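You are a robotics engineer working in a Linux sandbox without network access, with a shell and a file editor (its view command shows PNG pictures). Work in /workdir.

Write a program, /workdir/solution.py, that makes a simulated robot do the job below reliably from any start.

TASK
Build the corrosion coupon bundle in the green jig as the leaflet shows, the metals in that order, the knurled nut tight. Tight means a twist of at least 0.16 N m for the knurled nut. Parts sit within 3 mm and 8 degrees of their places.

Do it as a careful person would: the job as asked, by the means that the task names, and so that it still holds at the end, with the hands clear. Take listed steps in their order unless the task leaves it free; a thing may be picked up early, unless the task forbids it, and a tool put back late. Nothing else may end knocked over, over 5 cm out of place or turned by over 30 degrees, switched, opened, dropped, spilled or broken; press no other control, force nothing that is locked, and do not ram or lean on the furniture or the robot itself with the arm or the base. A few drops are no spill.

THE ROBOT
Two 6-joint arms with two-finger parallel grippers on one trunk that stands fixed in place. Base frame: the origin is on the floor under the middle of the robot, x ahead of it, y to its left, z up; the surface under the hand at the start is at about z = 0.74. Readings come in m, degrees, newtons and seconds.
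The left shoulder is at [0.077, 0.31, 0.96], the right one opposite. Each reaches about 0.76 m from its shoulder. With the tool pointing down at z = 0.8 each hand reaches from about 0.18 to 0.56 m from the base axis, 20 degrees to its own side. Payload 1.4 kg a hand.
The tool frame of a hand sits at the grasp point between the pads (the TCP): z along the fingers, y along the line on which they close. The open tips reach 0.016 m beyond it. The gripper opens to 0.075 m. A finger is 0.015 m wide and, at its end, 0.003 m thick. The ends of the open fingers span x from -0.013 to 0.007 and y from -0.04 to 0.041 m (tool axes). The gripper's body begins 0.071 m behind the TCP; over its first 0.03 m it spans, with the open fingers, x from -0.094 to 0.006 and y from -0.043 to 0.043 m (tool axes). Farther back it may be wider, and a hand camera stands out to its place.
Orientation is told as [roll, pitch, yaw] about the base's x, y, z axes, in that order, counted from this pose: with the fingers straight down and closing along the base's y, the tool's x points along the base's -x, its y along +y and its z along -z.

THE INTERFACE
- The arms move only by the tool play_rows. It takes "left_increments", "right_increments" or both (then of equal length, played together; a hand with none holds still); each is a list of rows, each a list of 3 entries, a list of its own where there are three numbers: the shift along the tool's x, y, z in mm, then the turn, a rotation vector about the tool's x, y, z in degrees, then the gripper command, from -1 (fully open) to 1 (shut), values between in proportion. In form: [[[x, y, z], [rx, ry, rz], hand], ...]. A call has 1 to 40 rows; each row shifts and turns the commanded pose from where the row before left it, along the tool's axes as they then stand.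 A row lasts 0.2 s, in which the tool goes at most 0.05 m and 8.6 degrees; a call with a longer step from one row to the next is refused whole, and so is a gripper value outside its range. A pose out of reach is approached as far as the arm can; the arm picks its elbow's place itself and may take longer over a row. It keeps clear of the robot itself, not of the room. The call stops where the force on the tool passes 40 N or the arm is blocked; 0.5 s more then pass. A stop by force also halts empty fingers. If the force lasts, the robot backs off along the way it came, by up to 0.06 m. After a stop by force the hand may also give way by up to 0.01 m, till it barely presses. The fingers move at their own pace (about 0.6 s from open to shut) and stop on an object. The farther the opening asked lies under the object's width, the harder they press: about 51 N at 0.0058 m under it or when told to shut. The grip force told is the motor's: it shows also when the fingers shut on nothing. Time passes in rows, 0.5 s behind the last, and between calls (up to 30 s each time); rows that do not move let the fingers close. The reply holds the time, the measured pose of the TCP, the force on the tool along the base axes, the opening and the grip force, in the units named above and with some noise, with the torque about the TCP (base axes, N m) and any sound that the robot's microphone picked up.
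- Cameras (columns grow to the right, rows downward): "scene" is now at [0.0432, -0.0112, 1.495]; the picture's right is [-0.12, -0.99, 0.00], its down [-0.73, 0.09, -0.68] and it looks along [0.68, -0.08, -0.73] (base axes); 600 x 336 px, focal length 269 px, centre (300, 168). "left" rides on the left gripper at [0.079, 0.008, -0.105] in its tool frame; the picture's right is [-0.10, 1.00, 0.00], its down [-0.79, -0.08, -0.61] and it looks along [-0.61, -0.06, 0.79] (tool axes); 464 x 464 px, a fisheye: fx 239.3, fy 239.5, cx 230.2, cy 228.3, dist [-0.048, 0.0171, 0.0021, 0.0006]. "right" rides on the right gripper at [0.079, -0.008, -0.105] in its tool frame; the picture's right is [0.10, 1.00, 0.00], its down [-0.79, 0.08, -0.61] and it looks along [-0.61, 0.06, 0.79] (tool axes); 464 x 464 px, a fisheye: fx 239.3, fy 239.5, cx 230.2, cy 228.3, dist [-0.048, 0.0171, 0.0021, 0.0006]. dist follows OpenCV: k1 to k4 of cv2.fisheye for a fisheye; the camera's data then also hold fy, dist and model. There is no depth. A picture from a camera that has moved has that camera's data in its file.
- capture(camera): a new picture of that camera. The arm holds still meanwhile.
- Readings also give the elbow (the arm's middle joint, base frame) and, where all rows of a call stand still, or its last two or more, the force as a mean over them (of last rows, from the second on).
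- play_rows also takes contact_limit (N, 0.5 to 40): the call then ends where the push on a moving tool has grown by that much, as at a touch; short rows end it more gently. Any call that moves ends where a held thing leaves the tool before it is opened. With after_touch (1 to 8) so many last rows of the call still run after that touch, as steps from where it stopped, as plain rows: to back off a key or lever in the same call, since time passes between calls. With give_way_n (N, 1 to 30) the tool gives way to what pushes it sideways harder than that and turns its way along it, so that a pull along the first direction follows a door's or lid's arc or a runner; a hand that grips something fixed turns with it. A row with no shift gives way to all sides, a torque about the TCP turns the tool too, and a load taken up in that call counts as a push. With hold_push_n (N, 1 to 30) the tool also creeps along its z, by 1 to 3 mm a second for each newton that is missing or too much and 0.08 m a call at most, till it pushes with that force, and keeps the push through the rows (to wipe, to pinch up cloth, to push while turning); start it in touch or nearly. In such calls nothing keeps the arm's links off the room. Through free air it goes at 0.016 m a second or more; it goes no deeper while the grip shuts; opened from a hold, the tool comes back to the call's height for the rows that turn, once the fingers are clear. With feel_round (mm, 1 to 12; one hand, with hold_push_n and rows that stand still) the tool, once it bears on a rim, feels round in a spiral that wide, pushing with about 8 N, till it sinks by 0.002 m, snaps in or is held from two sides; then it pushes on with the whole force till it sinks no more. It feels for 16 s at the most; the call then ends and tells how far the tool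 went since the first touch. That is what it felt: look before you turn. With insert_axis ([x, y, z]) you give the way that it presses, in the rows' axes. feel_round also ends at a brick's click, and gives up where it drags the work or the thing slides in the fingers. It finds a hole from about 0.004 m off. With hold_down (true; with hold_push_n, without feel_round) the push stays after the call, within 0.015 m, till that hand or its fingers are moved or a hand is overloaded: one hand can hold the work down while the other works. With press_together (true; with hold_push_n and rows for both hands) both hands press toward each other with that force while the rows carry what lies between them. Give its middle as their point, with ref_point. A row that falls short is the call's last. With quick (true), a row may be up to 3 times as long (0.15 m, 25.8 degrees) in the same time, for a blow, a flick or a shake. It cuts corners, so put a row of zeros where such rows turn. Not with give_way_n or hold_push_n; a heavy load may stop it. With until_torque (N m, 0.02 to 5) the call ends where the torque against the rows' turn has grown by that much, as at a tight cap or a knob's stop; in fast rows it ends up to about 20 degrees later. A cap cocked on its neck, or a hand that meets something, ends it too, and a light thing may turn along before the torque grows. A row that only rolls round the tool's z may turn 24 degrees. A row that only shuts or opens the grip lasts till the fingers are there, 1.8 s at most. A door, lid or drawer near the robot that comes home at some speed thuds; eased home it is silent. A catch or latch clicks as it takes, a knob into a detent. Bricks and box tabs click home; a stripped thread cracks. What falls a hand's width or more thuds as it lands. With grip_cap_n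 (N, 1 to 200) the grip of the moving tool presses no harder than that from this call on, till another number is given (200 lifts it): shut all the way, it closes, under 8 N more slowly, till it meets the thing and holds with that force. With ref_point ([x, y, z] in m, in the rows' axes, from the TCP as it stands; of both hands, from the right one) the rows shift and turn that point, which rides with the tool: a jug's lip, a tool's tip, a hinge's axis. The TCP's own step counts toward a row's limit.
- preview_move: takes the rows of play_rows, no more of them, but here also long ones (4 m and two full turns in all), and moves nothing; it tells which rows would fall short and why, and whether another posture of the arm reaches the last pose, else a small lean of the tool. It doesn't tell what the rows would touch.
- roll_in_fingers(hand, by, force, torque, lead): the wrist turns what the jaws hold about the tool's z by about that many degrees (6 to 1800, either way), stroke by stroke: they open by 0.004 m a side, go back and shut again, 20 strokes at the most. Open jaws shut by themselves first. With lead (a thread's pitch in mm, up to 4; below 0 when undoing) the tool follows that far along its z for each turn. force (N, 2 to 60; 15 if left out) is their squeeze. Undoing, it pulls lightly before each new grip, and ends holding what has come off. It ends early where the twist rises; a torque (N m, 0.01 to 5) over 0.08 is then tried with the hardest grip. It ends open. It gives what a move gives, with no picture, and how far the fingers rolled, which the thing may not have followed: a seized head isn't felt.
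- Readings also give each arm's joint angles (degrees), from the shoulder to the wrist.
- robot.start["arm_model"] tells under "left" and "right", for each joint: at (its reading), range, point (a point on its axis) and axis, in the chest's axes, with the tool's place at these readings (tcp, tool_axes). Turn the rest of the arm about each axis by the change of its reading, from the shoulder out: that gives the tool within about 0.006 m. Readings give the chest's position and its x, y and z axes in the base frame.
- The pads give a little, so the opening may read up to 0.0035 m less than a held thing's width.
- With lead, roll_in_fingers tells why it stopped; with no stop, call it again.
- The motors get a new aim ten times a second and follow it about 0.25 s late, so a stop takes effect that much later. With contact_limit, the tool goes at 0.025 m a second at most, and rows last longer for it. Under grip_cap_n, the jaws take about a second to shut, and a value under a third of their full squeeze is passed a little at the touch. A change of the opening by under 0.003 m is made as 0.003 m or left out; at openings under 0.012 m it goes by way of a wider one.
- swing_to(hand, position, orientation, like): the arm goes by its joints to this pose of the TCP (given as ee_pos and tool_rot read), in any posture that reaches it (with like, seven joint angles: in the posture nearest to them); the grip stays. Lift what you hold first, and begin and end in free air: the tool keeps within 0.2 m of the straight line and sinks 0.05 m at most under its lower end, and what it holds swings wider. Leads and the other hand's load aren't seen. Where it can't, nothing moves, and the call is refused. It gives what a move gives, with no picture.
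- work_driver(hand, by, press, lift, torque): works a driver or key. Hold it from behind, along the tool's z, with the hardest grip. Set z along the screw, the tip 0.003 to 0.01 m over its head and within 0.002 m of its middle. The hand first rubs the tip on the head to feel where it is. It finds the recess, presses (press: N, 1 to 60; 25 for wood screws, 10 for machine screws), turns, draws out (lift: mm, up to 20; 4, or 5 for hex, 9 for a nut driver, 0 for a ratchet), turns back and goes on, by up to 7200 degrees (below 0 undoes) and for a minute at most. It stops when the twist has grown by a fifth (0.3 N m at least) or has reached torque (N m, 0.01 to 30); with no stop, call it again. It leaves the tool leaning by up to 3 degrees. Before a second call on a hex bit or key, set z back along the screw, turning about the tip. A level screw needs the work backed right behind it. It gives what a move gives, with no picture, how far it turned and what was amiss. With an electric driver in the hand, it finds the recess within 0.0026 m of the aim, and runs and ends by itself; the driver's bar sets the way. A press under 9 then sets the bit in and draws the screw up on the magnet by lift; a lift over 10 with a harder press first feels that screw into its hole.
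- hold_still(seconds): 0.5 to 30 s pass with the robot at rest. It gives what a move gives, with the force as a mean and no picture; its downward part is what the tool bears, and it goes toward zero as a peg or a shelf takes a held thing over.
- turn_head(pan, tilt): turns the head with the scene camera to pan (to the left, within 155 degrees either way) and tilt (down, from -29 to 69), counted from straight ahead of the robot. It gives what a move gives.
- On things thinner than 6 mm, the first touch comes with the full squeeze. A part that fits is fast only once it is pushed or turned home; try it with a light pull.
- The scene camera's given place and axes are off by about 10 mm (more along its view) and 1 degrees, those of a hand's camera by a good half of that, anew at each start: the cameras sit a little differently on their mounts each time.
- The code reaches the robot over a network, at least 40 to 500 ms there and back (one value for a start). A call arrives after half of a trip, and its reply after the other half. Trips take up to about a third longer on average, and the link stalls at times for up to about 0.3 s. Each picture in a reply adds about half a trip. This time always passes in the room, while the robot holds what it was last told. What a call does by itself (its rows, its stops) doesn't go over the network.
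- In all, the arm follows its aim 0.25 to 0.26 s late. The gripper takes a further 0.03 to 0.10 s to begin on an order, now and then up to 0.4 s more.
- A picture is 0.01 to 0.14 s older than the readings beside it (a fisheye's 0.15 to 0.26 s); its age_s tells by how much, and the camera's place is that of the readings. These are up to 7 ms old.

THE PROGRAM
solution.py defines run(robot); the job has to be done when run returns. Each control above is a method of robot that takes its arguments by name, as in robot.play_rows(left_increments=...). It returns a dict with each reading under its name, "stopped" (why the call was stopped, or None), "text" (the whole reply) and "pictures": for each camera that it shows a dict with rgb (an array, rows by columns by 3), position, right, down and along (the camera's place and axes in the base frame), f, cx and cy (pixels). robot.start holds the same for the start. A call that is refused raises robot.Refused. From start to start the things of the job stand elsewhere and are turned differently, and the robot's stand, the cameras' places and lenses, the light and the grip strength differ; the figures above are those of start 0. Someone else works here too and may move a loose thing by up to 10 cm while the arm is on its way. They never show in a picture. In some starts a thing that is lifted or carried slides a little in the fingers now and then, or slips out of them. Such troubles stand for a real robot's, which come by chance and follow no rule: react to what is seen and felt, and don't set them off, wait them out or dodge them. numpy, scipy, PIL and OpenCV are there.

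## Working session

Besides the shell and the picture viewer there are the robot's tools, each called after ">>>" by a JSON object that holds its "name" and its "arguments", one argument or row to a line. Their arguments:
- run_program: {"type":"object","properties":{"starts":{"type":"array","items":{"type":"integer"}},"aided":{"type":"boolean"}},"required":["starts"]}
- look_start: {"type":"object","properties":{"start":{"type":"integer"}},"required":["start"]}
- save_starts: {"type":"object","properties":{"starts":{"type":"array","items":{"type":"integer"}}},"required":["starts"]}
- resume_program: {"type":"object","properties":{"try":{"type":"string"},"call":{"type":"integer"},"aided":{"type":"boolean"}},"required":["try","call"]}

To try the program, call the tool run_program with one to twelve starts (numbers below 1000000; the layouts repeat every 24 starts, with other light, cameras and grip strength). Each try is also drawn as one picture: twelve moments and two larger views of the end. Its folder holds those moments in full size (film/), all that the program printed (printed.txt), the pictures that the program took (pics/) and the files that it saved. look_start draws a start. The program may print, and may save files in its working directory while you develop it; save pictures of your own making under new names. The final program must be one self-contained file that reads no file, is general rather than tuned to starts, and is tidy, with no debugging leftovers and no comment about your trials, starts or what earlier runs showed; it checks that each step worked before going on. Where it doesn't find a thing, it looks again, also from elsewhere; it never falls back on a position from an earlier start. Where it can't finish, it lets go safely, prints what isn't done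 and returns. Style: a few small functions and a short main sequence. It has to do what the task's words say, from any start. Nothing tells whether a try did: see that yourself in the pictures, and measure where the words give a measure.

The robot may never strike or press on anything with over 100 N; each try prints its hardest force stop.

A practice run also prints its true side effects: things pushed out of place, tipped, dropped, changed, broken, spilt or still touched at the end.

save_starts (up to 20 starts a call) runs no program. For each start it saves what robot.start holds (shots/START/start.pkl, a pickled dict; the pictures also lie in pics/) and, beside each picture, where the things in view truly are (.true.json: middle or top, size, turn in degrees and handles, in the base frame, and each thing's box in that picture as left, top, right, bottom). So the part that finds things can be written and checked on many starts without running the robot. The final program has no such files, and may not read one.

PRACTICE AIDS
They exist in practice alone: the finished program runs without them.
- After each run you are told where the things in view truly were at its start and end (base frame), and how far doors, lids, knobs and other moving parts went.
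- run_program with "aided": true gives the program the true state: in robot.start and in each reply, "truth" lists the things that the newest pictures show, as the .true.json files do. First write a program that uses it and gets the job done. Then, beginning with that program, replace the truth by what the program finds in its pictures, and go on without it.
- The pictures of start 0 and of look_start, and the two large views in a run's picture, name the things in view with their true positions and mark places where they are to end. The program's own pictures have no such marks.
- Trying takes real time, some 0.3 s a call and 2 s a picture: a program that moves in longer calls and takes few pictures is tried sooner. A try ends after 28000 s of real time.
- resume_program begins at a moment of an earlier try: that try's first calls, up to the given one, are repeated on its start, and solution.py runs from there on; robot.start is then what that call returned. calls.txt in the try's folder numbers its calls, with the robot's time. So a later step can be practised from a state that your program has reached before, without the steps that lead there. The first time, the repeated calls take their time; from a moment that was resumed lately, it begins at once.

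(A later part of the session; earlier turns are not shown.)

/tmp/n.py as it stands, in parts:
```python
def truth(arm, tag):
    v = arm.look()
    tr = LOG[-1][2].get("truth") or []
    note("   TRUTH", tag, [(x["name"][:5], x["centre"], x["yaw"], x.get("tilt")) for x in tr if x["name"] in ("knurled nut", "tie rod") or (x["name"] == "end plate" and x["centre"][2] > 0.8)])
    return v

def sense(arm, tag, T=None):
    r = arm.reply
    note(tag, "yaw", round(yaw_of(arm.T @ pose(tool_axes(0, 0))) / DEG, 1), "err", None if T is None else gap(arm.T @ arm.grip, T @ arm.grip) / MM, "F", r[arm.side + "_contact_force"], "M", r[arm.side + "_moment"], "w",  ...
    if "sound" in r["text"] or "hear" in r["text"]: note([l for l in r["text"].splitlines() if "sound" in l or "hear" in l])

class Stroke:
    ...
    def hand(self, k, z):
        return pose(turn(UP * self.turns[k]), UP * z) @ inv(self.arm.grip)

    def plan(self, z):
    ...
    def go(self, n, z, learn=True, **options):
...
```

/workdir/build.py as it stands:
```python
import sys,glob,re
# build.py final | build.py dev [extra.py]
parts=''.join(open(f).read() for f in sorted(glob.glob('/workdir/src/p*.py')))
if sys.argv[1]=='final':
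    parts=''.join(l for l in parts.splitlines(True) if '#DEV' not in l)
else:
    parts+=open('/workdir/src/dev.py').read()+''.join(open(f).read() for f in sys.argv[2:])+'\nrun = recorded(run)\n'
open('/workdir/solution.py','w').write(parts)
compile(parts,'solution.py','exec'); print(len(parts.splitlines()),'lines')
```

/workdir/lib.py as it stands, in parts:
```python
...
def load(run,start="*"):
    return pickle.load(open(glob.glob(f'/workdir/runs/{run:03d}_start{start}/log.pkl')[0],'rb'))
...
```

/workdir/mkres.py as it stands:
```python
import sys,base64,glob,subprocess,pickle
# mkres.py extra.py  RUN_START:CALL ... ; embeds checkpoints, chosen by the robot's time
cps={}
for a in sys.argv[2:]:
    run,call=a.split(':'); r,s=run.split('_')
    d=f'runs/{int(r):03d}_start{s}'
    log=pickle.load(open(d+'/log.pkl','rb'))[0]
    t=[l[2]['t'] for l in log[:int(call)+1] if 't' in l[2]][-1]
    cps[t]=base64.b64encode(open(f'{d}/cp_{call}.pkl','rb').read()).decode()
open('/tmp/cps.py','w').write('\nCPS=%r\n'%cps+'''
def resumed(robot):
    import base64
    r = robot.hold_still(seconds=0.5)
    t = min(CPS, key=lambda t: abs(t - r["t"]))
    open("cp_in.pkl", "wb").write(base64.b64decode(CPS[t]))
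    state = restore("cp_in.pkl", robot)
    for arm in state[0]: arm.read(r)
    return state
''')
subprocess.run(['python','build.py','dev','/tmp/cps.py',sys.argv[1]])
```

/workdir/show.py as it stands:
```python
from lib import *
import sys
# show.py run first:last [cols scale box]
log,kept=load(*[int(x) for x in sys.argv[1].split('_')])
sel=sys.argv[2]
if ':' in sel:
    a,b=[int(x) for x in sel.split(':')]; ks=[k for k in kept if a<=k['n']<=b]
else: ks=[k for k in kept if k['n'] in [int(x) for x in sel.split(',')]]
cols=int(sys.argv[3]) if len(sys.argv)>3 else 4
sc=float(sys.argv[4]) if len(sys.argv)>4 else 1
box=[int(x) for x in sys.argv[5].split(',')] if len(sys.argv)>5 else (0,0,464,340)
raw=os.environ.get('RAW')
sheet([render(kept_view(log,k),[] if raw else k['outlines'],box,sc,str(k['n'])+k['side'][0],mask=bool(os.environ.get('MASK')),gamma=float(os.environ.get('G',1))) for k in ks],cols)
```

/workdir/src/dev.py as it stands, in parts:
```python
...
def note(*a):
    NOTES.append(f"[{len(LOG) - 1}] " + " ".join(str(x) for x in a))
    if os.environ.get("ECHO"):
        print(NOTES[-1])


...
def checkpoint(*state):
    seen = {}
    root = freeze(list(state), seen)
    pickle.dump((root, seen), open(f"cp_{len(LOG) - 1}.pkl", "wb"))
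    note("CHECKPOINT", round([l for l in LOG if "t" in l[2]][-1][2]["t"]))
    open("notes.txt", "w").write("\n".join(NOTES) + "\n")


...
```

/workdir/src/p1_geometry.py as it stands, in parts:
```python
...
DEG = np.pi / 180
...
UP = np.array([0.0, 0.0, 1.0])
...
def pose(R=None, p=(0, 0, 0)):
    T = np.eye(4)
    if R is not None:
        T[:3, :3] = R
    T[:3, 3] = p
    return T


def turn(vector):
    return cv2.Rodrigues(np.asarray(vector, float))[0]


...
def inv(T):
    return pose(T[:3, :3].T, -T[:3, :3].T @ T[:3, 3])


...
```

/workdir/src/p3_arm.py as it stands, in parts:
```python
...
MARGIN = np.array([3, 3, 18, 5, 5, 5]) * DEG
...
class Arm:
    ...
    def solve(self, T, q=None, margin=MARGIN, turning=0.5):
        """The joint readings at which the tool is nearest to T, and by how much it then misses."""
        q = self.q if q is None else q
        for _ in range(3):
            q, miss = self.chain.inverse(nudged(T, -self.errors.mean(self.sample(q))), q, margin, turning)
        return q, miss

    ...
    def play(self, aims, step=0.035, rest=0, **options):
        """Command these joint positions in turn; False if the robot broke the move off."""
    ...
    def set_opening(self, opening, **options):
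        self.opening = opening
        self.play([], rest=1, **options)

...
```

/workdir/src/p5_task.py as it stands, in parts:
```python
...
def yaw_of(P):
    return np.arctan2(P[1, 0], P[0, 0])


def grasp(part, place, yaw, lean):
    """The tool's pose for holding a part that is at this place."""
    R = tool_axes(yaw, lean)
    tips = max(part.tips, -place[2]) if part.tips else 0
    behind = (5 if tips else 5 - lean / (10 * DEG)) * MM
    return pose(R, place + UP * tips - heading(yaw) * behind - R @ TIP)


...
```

```bash
cd /workdir && grep -v "locate\|fit " runs/016_start8/notes.txt | grep -v "^right\|^left\|^chest\|^head" | sed -n '/^\[88\]/,/^\[119\]/p' | cut -c1-200; RAW=1 python show.py 16 30,88,111,136,145,163 3 5 170,130,290,240
```

```text
[88]    TRUTH opened [('end p', [0.505, -0.15, 0.828], 91.0, 0), ('knurl', [0.505, -0.15, 0.837], -17.0, 0)]
[88] CHECKPOINT 1152
[89] knot0 yaw 74.0 err [ 1.2 -0.4  0.2  1.8 -3.5  7.7] F [3.1, 2.1, 1.0] M [0.03, 0.04, 0.07] w 0.0355 0.1 None t 1157.3
[90] shut yaw 72.9 err None F [4.9, 1.1, 0.9] M [0.01, 0.01, 0.04] w 0.0255 9.4 None t 1158.7
[91] knot1 yaw 45.9 err [ 0.5 -0.9 -1.4  3.  -2.3  6.9] F [5.7, 2.8, 4.3] M [0.03, 0.04, 0.05] w 0.0255 9.5 None t 1160.3
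[92] knot2 yaw 16.5 err [  1.6  -1.   -2.8   2.7 -10.2 -17. ] F [7.0, 2.6, 3.0] M [0.0, 0.02, 0.08] w 0.0234 13.2 None t 1162.4
[93] knot3 yaw -10.5 err [  2.5  -2.4  -3.3   1.7 -10.5   1.4] F [-2.9, -1.4, 2.9] M [0.0, 0.0, 0.11] w 0.0234 13.7 None t 1163.8
[94] knot4 yaw -38.5 err [ 2.  -2.1 -3.1 -2.  -9.1  0.4] F [-6.7, -2.4, 0.7] M [0.03, -0.02, 0.06] w 0.0234 13.6 None t 1165.2
[96] knot0 yaw 73.6 err [-0.2 -0.4 -1.  -2.1 -1.8  1.2] F [5.0, 0.2, 0.6] M [0.0, 0.02, 0.02] w 0.0365 0.1 None t 1171.1
[97] shut yaw 72.5 err None F [1.8, 0.0, -0.5] M [-0.01, 0.04, 0.05] w 0.0253 13.1 None t 1172.7
[98] knot1 yaw 45.8 err [ 0.2 -1.2 -1.2  0.3 -0.9  4.4] F [6.0, 2.4, 4.4] M [-0.03, 0.04, 0.05] w 0.0253 13.4 None t 1174.1
[99] knot2 yaw 17.7 err [  1.2  -0.9  -1.8   1.3 -10.8   2.6] F [3.8, 1.6, 2.9] M [0.02, 0.02, 0.01] w 0.0253 13.5 None t 1175.5
[100] knot3 yaw -10.6 err [  2.   -1.4  -2.4   5.  -11.5   0.5] F [-3.3, -0.8, 5.0] M [0.01, -0.04, 0.07] w 0.0253 13.6 None t 1177.0
[101] knot4 yaw -38.2 err [  1.7  -1.5  -2.1   1.2 -10.1   6.1] F [-6.3, -1.9, 1.2] M [0.03, -0.03, 0.05] w 0.0253 13.9 None t 1178.4
[103] knot0 yaw 73.7 err [ 0.6 -0.9  1.5 -0.3 -1.1  2.2] F [-0.9, 0.8, 1.1] M [-0.01, 0.02, 0.02] w 0.0363 0.0 None t 1184.3
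[104] shut yaw 72.3 err None F [5.1, 0.4, 0.7] M [-0.02, 0.04, 0.06] w 0.0236 8.5 None t 1185.9
[105] knot1 yaw 45.8 err [-0.2 -1.3 -0.2  2.8 -3.5  4.9] F [5.3, 2.1, 5.4] M [0.02, 0.03, 0.09] w 0.0236 9.2 None t 1187.3
[106] knot2 yaw 18.5 err [  2.5  -0.5  -1.4   4.7 -18.5  17.4] F [5.3, 1.9, 5.2] M [0.02, 0.04, 0.23] w 0.0249 15.1 None t 1188.8
[107] broken off t: 1191.4
[107] knot3 yaw -12.4 err [  8.7  -4.   -3.   -7.4 -38.8 -33.3] F [0.4, -0.8, 0.8] M [0.01, 0.05, -0.01] w 0.0 0.1 stopped in row 4 (right hand): the held thing left the tool; the commanded pose is no
[108] knot4 yaw -39.1 err [  5.2  -3.8   0.7 -16.1 -22.  -10.4] F [-5.1, -2.5, -0.3] M [0.02, -0.01, 0.02] w 0.0 0.0 None t 1193.2
[108]  0.0
[109] [0.03, -0.02, 0.04]
[111]    TRUTH opened [('end p', [0.501, -0.148, 0.828], 105.0, 3), ('knurl', [0.501, -0.148, 0.837], 106.0, 3)]
[111] CHECKPOINT 1196
[112] knot0 yaw 74.2 err [-4.3  2.7  3.6 -9.1 11.  14.5] F [2.5, 0.1, 0.9] M [0.02, 0.04, 0.07] w 0.0359 0.0 None t 1200.7
[113] shut yaw 73.2 err None F [1.9, 1.0, 1.2] M [-0.04, 0.01, 0.02] w 0.0241 11.7 None t 1202.3
[114] broken off t: 1205.5
[114] knot1 yaw 44.5 err [  2.4   7.3   0.2  28.5 -13.1 -15.5] F [0.0, 0.7, -0.4] M [-0.05, 0.0, 0.0] w 0.0 39.5 stopped in row 5 (right hand): the held thing left the tool; the commanded pose is now 
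[115] knot2 yaw 17.4 err [  4.6   4.3   0.8  20.5 -24.9   0.3] F [8.7, 4.6, -0.9] M [0.06, 0.06, 0.04] w 0.0 39.7 None t 1207.1
[116] knot3 yaw -10.9 err [  5.8   2.3   1.8  13.6 -23.5  -2.7] F [-1.4, 0.6, 2.1] M [0.05, -0.06, 0.0] w 0.0 39.2 None t 1208.5
[117] knot4 yaw -39.5 err [  5.8   1.    2.1   5.6 -19.2 -13.4] F [-5.1, -0.7, 1.0] M [0.02, 0.01, 0.04] w 0.0 38.9 None t 1210.1
[119]    TRUTH opened [('end p', [0.497, -0.154, 0.829], 129.0, 6), ('knurl', [0.497, -0.155, 0.837], 106.0, 6)]
```

View /workdir/v/a.png

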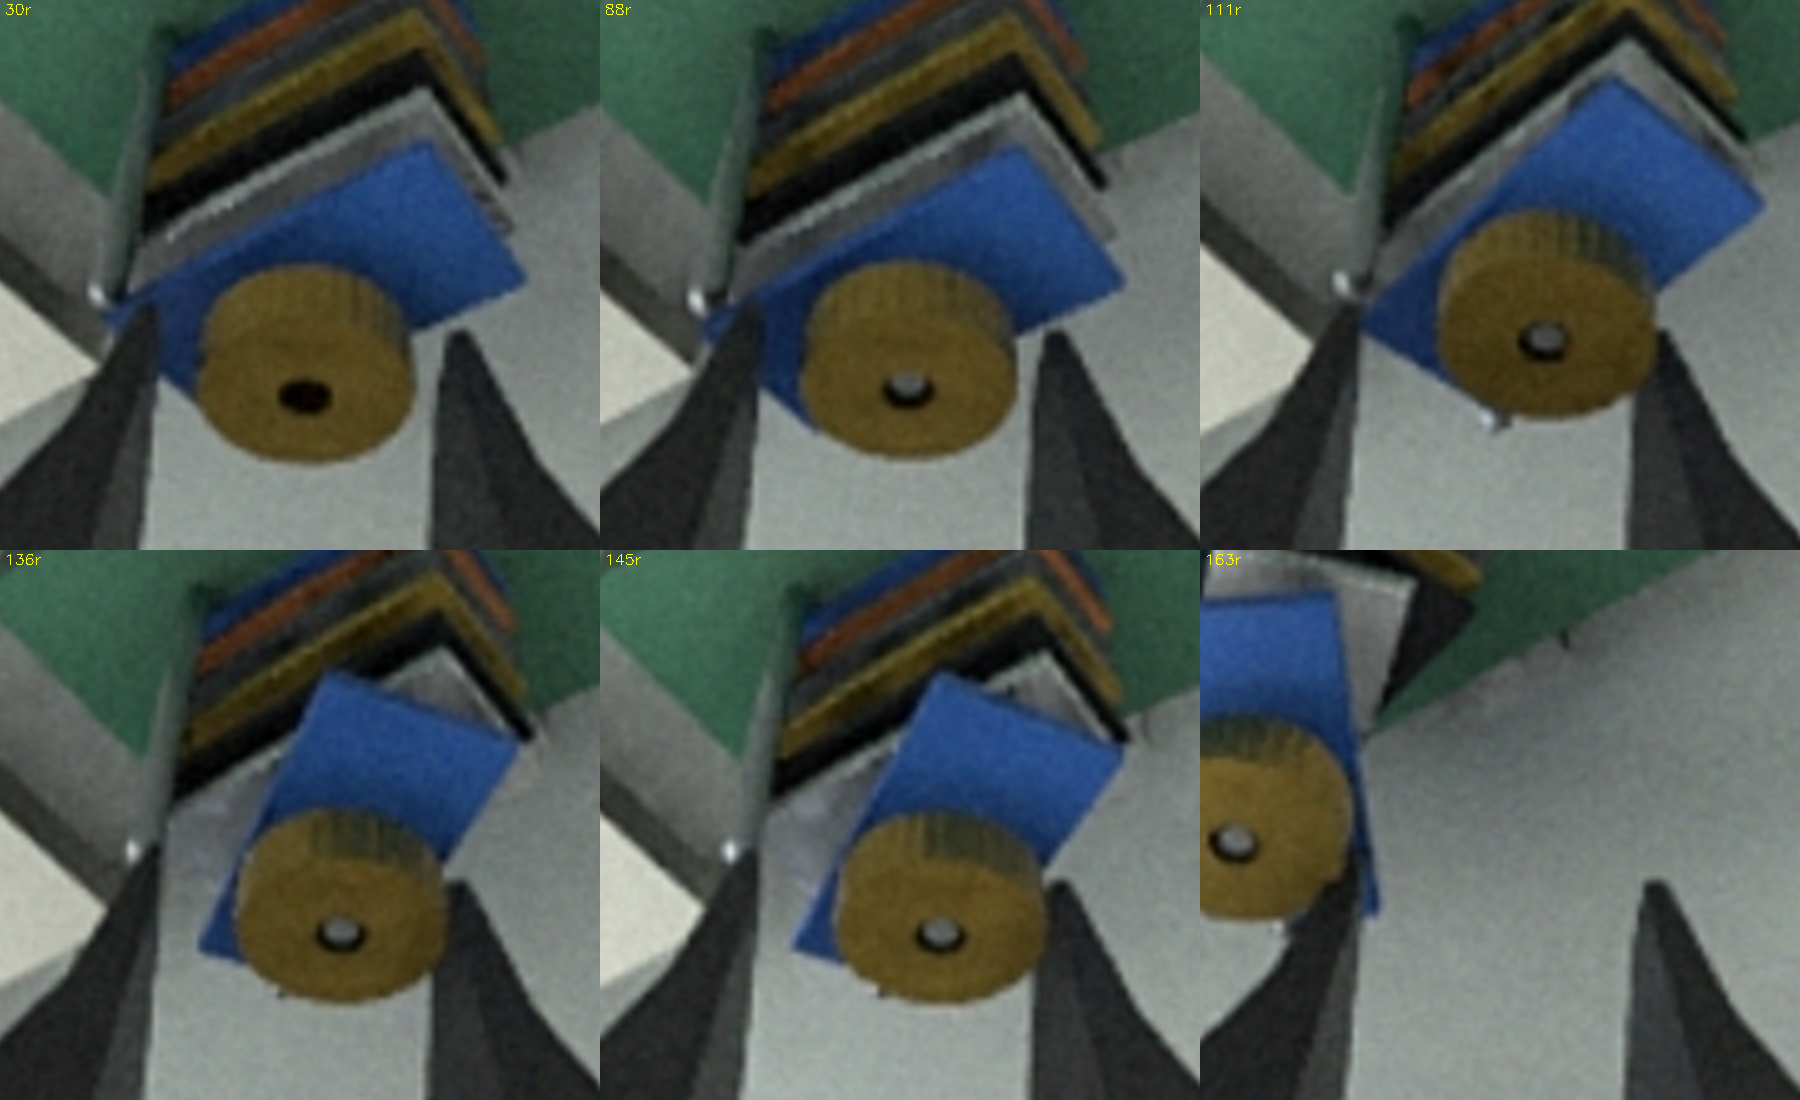

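```bash
cd /workdir && python - <<'E'
import pickle
log=pickle.load(open('runs/016_start8/log.pkl','rb'))[0]
seen=set()
for n,l in enumerate(log):
    for line in l[2].get('text','').splitlines():
        if not line.startswith(('left','right','chest','head','t:')) and line[:30] not in seen:
            seen.add(line[:30]); print(n,line[:250])
print(log[100][2].keys())
E
cat > n4.py <<'E'

def run(robot):
    arms, kit, lags, mid, half, lean = resumed(robot)
    arm = arms[1]
    arm.grip = inv(grasp(arm.held, UP * 0, 0, lean)) @ pose(None, [0.003, 0, 0])
    S = Stroke(arm, mid + half, mid - half); S.lags = lags; S.count += 3; S.at = 18
    z = 0.094
    for k in range(4):
        S.go(0, z)
        arm.set_opening(0, grip_cap_n=200)
        sense(arm, "shut")
        done = arm.play(list(S.plan(z)[3:]), 0.02, until_torque=0.1)
        S.at = 18
        sense(arm, "stroke", S.hand(18, z))
        note([l for l in arm.reply["text"].splitlines() if not l.startswith(("left", "right", "chest", "head"))])
        truth(arm, "stroke")
        if not done: break
        arm.set_opening(0.036)
    def here(): return pose(turn(UP * yaw_of(arm.T @ arm.grip)), UP * z) @ inv(arm.grip)
    sense(arm, "stopped", here())
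    checkpoint(arms, kit, S.lags, mid, half, lean)
    for k in range(14):
        q = arm.solve(pose(turn(-UP * 2.5 * DEG)) @ arm.T, arm.q, MARGIN / 2)[0]
        arm.play([arm.aim + q - arm.q], rest=3)
        sense(arm, "step", here()); truth(arm, "step")
        if arm.reply["right_moment"][2] > 0.45: break
    arm.set_opening(0.036)
    sense(arm, "open", here()); truth(arm, "open")
E
cat ncommon.py n4.py > /tmp/n.py; python mkres.py /tmp/n.py 16_8:88; sed -n '661,663p' runs/016_start8/calls.txt
```

```text
0 taken
107 stopped in row 4 (right hand): the held thing left the tool; the commanded pose is now the measured one
114 stopped in row 5 (right hand): the held thing left the tool; the commanded pose is now the measured one
123 stopped in row 1 (right hand): the held thing left the tool; the commanded pose is now the measured one
158 stopped in row 3 (right hand): the held thing left the tool; the commanded pose is now the measured one
dict_keys(['stopped', 'text', 't', 'left_ee_pos', 'left_tool_rot', 'left_contact_force', 'left_moment', 'left_width', 'left_grasp_force', 'left_joint angles', 'left_elbow', 'right_ee_pos', 'right_tool_rot', 'right_contact_force', 'right_moment', 'right_width', 'right_grasp_force', 'right_joint angles', 'right_elbow', "right joints allow a turn about the tool's z of", 'chest position', 'chest axes', 'head pan, tilt', 'truth', 'pictures'])
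1314 lines
661 1152.3 s play_rows
662 1152.4 s capture
663 1157.3 s play_rows
```

>>> {"name": "resume_program", "arguments": {
  "try": "016_start8",
  "call": 662,
  "aided": true
}}

```text
start 8: the program ran to its end; ended at 1206 s after 45 calls; force stops 0; side effects: none; picture: runs/017_start8/film.png
truly, at the start (base frame, m): tie rod middle [0.511, -0.275, 0.79], turned -90.0 degrees; end plate middle [0.511, -0.335, 0.766], turned 0.0 degrees; spacer middle [0.438, -0.217, 0.744], turned 75.0 degrees; copper coupon middle [0.511, 0.085, 0.766], turned 0.0 degrees; spacer middle [0.398, -0.221, 0.744], turned 120.0 degrees; lead coupon middle [0.511, -0.031, 0.766], turned 0.0 degrees; brass coupon middle [0.511, 0.201, 0.766], turned 0.0 degrees; iron coupon middle [0.511, 0.027, 0.766], turned 0.0 degrees; aluminium coupon middle [0.511, 0.143, 0.766], turned 0.0 degrees; end plate middle [0.511, -0.393, 0.766], turned 0.0 degrees; knurled nut middle [0.47, -0.595, 0.746], turned -3.0 degrees
truly, at the end (base frame, m): end plate middle [0.505, -0.15, 0.762], turned 91.0 degrees; copper coupon middle [0.505, -0.15, 0.773], turned 91.0 degrees; lead coupon middle [0.505, -0.15, 0.784], turned -88.0 degrees; brass coupon middle [0.505, -0.15, 0.795], turned 91.0 degrees; iron coupon middle [0.505, -0.15, 0.806], turned -89.0 degrees; aluminium coupon middle [0.505, -0.15, 0.817], turned 91.0 degrees; end plate middle [0.505, -0.15, 0.828], turned 92.0 degrees; knurled nut middle [0.505, -0.15, 0.837], turned 93.0 degrees; leaflet middle [0.832, 0.119, 0.873], turned -95.0 degrees
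calls 46 real s 491 cpu 3
```

```bash
cd /workdir; grep -v "locate\|fit " runs/017_start8/notes.txt | grep -v "^right\|^left\|^chest\|^head" | cut -c1-330
```

```text
[2] knot0 yaw 74.1 err [ 1.7  0.5  0.9  2.1 -5.6 10. ] F [3.0, 1.0, 0.1] M [0.0, 0.04, 0.03] w 0.0355 0.0 None t 1158.4
[3] shut yaw 73.1 err None F [6.1, 1.6, 3.8] M [0.06, -0.02, 0.05] w 0.0249 51.1 None t 1159.4
[4] stroke yaw -38.0 err [ 1.8 -2.2 -0.4 -2.2 -8.5 10. ] F [-5.8, -1.9, 4.7] M [-0.02, 0.0, 0.05] w 0.0249 51.2 None t 1163.4
[4] ['t: 1163.4']
[5]    TRUTH stroke [('end p', [0.505, -0.151, 0.828], 89.0, 1), ('knurl', [0.504, -0.151, 0.837], -127.0, 1)]
[7] knot0 yaw 73.1 err [-1.  -0.9 -2.6  0.6  7.2 -6.1] F [5.5, 1.0, -0.3] M [0.0, 0.02, 0.03] w 0.0357 0.0 None t 1169.5
[8] shut yaw 71.9 err None F [2.0, 0.5, 0.7] M [0.01, 0.02, 0.02] w 0.0232 51.2 None t 1170.4
[9] stroke yaw -38.5 err [ 1.  -0.6 -3.9 11.5  0.4  1.7] F [-6.1, -2.7, 0.0] M [0.07, -0.04, 0.08] w 0.0232 51.0 None t 1174.3
[9] ['t: 1174.3']
[10]    TRUTH stroke [('end p', [0.506, -0.15, 0.828], 87.0, 0), ('knurl', [0.505, -0.15, 0.837], 119.0, 0)]
[12] knot0 yaw 72.9 err [-0.8 -1.6 -0.5 -0.1  3.1 -9.8] F [6.0, 1.6, -0.1] M [0.01, 0.03, 0.04] w 0.0363 0.0 None t 1180.3
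[13] shut yaw 71.6 err None F [-5.6, -1.9, 0.1] M [0.02, -0.01, 0.03] w 0.0249 51.0 None t 1181.3
[14] broken off t: 1183.0
[14] stroke yaw 50.0 err [  -0.6    0.2   -1.2    1.8   -9.4 1545.4] F [-6.0, -1.3, 0.0] M [0.04, -0.02, -0.03] w 0.0243 51.1 stopped in row 5 (right hand): the torque grew by the amount asked; the commanded pose is now the measured one t 1183.0
[14] ['t: 1183.0', 'stopped in row 5 (right hand): the torque grew by the amount asked; the commanded pose is now the measured one']
[15]    TRUTH stroke [('end p', [0.504, -0.151, 0.828], 93.0, 0), ('knurl', [0.505, -0.15, 0.837], 104.0, 0)]
[15] stopped yaw 47.4 err [ 0.4 -0.3 -1.7 13.8 -4.4  0. ] F [-6.0, -1.3, 0.0] M [0.04, -0.02, -0.03] w 0.0243 51.1 stopped in row 5 (right hand): the torque grew by the amount asked; the commanded pose is now the measured one t 1183.0
[15] CHECKPOINT 1183
[16] step yaw 47.0 err [ 0.1 -1.  -1.6 13.1 -5.7  0. ] F [2.6, 1.7, 1.3] M [0.04, 0.04, 0.03] w 0.0243 51.4 None t 1185.0
[17]    TRUTH step [('end p', [0.504, -0.151, 0.828], 92.0, 0), ('knurl', [0.505, -0.15, 0.837], 103.0, 0)]
[18] step yaw 45.6 err [-0.1 -0.2 -1.1  9.4 -5.6  0. ] F [3.0, 0.8, 0.4] M [0.01, 0.07, 0.1] w 0.0243 51.0 None t 1186.5
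[19]    TRUTH step [('end p', [0.504, -0.151, 0.828], 90.0, 0), ('knurl', [0.505, -0.15, 0.837], 101.0, 0)]
[20] step yaw 43.0 err [-0.2  0.4 -1.3  7.7 -8.6 -0. ] F [6.6, 2.0, 2.4] M [-0.01, 0.06, 0.05] w 0.0241 51.3 None t 1188.1
[21]    TRUTH step [('end p', [0.504, -0.151, 0.828], 91.0, 0), ('knurl', [0.505, -0.15, 0.837], 101.0, 0)]
[22] step yaw 40.7 err [-0.2  0.1 -1.6  5.  -7.7 -0. ] F [3.4, 0.5, 0.6] M [0.04, 0.01, 0.06] w 0.0232 50.8 None t 1189.6
[23]    TRUTH step [('end p', [0.504, -0.151, 0.828], 93.0, 1), ('knurl', [0.504, -0.151, 0.837], 108.0, 1)]
[24] step yaw 38.5 err [-0.3  0.2 -1.8  1.4 -7.1 -0. ] F [0.9, 1.3, -0.1] M [0.04, 0.02, 0.09] w 0.0232 51.2 None t 1191.1
[25]    TRUTH step [('end p', [0.504, -0.151, 0.828], 92.0, 1), ('knurl', [0.504, -0.151, 0.837], 106.0, 1)]
[26] step yaw 36.2 err [-0.1  0.3 -1.7  1.7 -7.  -0. ] F [-1.5, -1.4, -0.4] M [0.05, 0.04, 0.04] w 0.0232 51.1 None t 1192.7
[27]    TRUTH step [('end p', [0.504, -0.151, 0.828], 91.0, 1), ('knurl', [0.504, -0.15, 0.837], 103.0, 0)]
[28] step yaw 33.5 err [-0.1  0.3 -2.2  1.2 -5.  -0. ] F [0.9, 0.6, 0.8] M [0.04, 0.11, 0.12] w 0.0232 51.0 None t 1194.2
[29]    TRUTH step [('end p', [0.504, -0.151, 0.828], 91.0, 0), ('knurl', [0.504, -0.15, 0.837], 101.0, 0)]
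[30] step yaw 31.7 err [ 0.3 -0.  -2.   1.6 -6.8 -0. ] F [1.2, 0.4, 0.4] M [0.03, 0.06, 0.19] w 0.0232 51.5 None t 1195.7
[31]    TRUTH step [('end p', [0.504, -0.151, 0.828], 91.0, 0), ('knurl', [0.504, -0.15, 0.837], 99.0, 0)]
[32] step yaw 29.4 err [ 0.1  0.4 -2.  -0.1 -6.9 -0. ] F [2.4, -0.1, -0.2] M [-0.04, 0.12, 0.21] w 0.0232 51.1 None t 1197.2
[33]    TRUTH step [('end p', [0.504, -0.15, 0.828], 91.0, 0), ('knurl', [0.504, -0.15, 0.837], 97.0, 0)]
[34] step yaw 27.2 err [ 0.2  0.5 -2.1  0.  -6.3 -0. ] F [1.3, 0.0, -0.1] M [0.01, 0.15, 0.23] w 0.0232 51.2 None t 1198.8
[35]    TRUTH step [('end p', [0.504, -0.15, 0.828], 91.0, 0), ('knurl', [0.504, -0.15, 0.837], 94.0, 0)]
[36] step yaw 24.6 err [ 0.1  0.4 -1.8 -1.3 -6.4 -0. ] F [1.7, 0.9, 0.3] M [0.03, 0.13, 0.24] w 0.0232 50.3 None t 1200.3
[37]    TRUTH step [('end p', [0.504, -0.15, 0.828], 91.0, 0), ('knurl', [0.504, -0.15, 0.837], 92.0, 0)]
[38] step yaw 22.3 err [ 0.3  0.4 -1.9  1.6 -6.2 -0. ] F [7.2, 1.8, 3.6] M [-0.01, 0.09, 0.31] w 0.0232 51.3 None t 1201.8
[39]    TRUTH step [('end p', [0.505, -0.15, 0.828], 91.0, 0), ('knurl', [0.505, -0.15, 0.837], 90.0, 0)]
[40] step yaw 20.1 err [ 0.3  0.6 -2.   0.4 -7.8 -0. ] F [7.0, 1.4, 2.3] M [0.02, 0.11, 0.32] w 0.0232 50.9 None t 1203.4
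[41]    TRUTH step [('end p', [0.505, -0.15, 0.828], 91.0, 0), ('knurl', [0.505, -0.15, 0.837], 87.0, 0)]
[42] step yaw 17.6 err [  0.3   1.   -2.1   0.6 -10.9  -0. ] F [6.3, 1.5, 2.1] M [0.05, 0.12, 0.34] w 0.0232 51.3 None t 1204.9
[43]    TRUTH step [('end p', [0.505, -0.15, 0.828], 91.0, 0), ('knurl', [0.505, -0.15, 0.837], 85.0, 0)]
[44] open yaw 15.6 err [  0.3   0.8  -2.1   1.4 -11.6  -0. ] F [5.4, 0.6, -0.3] M [0.04, 0.0, 0.07] w 0.0363 0.1 None t 1206.0
[45]    TRUTH open [('end p', [0.505, -0.15, 0.828], 92.0, 0), ('knurl', [0.505, -0.15, 0.837], 93.0, 0)]
```

```bash
cd /workdir && python - <<'E'
import json,glob,numpy as np,pickle
P=[]
for s in range(24):
    things={}
    for f in glob.glob(f'shots/{s}/**/*.true.json',recursive=True):
        d=json.load(open(f)); d=d if isinstance(d,list) else d.get('things',d)
        for t in d:
            c=t.get('centre') or t.get('middle') or t.get('top')
            things[(t['name'],tuple(c))]=t
    print(s,' '.join(f"{n[:4]}({c[0]*100:.0f},{c[1]*100:.0f})" for (n,c) in things if not any(k in n for k in ('coupon','plate','rod'))))
for d in sorted(glob.glob('runs/013*')+glob.glob('runs/008*')):
    log=pickle.load(open(d+'/log.pkl','rb'))[0]
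    print(d,[max(l[2].get(s+'_grasp_force',0) for l in log) for s in ('left','right')])
E
```

```text
0 spac(44,-38) spac(42,-28) spac(41,-0) knur(59,-14)
1 spac(52,-47) spac(43,-8) spac(41,1) knur(40,-28)
2 spac(34,34) spac(35,11) spac(52,47) knur(38,-16)
3 spac(46,11) spac(36,-24) spac(42,2) spac(36,6) spac(39,24) knur(30,-19)
4 spac(43,10) spac(41,-26) spac(42,33) knur(57,-1)
5 spac(50,-43) spac(39,-8) spac(37,7) knur(52,-49)
6 spac(35,17) spac(40,-8) knur(45,-49)
7 spac(39,-44) spac(60,31) spac(40,-11) spac(33,14) knur(61,-15)
8 spac(44,-22) spac(40,-22) knur(47,-60)
9 spac(43,31) knur(32,-22)
10 spac(46,44) spac(41,10) knur(66,-9)
11 spac(41,-44) spac(36,29) knur(36,-34)
12 spac(40,14) spac(38,22) knur(41,-9)
13 spac(44,-16) spac(32,19) spac(42,27) knur(78,-33)
14 spac(38,-36) spac(40,12) knur(64,-24)
15 spac(38,-37) spac(45,-47) spac(46,32) knur(42,-16)
16 spac(46,-32) spac(55,-38) spac(51,-44) spac(43,5) knur(72,-22)
17 spac(40,-44) spac(33,-2) knur(60,-28)
18 spac(37,-20) spac(46,-4) spac(41,17) knur(36,-29)
19 spac(47,-8) spac(41,-10) spac(37,22) knur(63,-27)
20 spac(66,-43) spac(61,-4) spac(41,-9) spac(58,-1) knur(40,-45)
21 spac(34,-21) spac(36,-3) spac(34,33) spac(41,17) knur(60,-14)
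22 spac(40,-3) spac(57,41) spac(35,24) knur(61,-26)
23 spac(43,-42) spac(34,-7) knur(44,-58)
runs/008_start1 [0.2, 0.2]
runs/008_start13 [0.2, 0.2]
runs/008_start18 [0.3, 0.2]
runs/008_start19 [0.2, 0.2]
runs/008_start4 [0.2, 0.2]
runs/008_start9 [0.2, 0.2]
runs/013_start0 [51.7, 51.5]
runs/013_start1 [58.6, 58.5]
runs/013_start3 [59.7, 59.6]
runs/013_start8 [51.6, 51.6]
```

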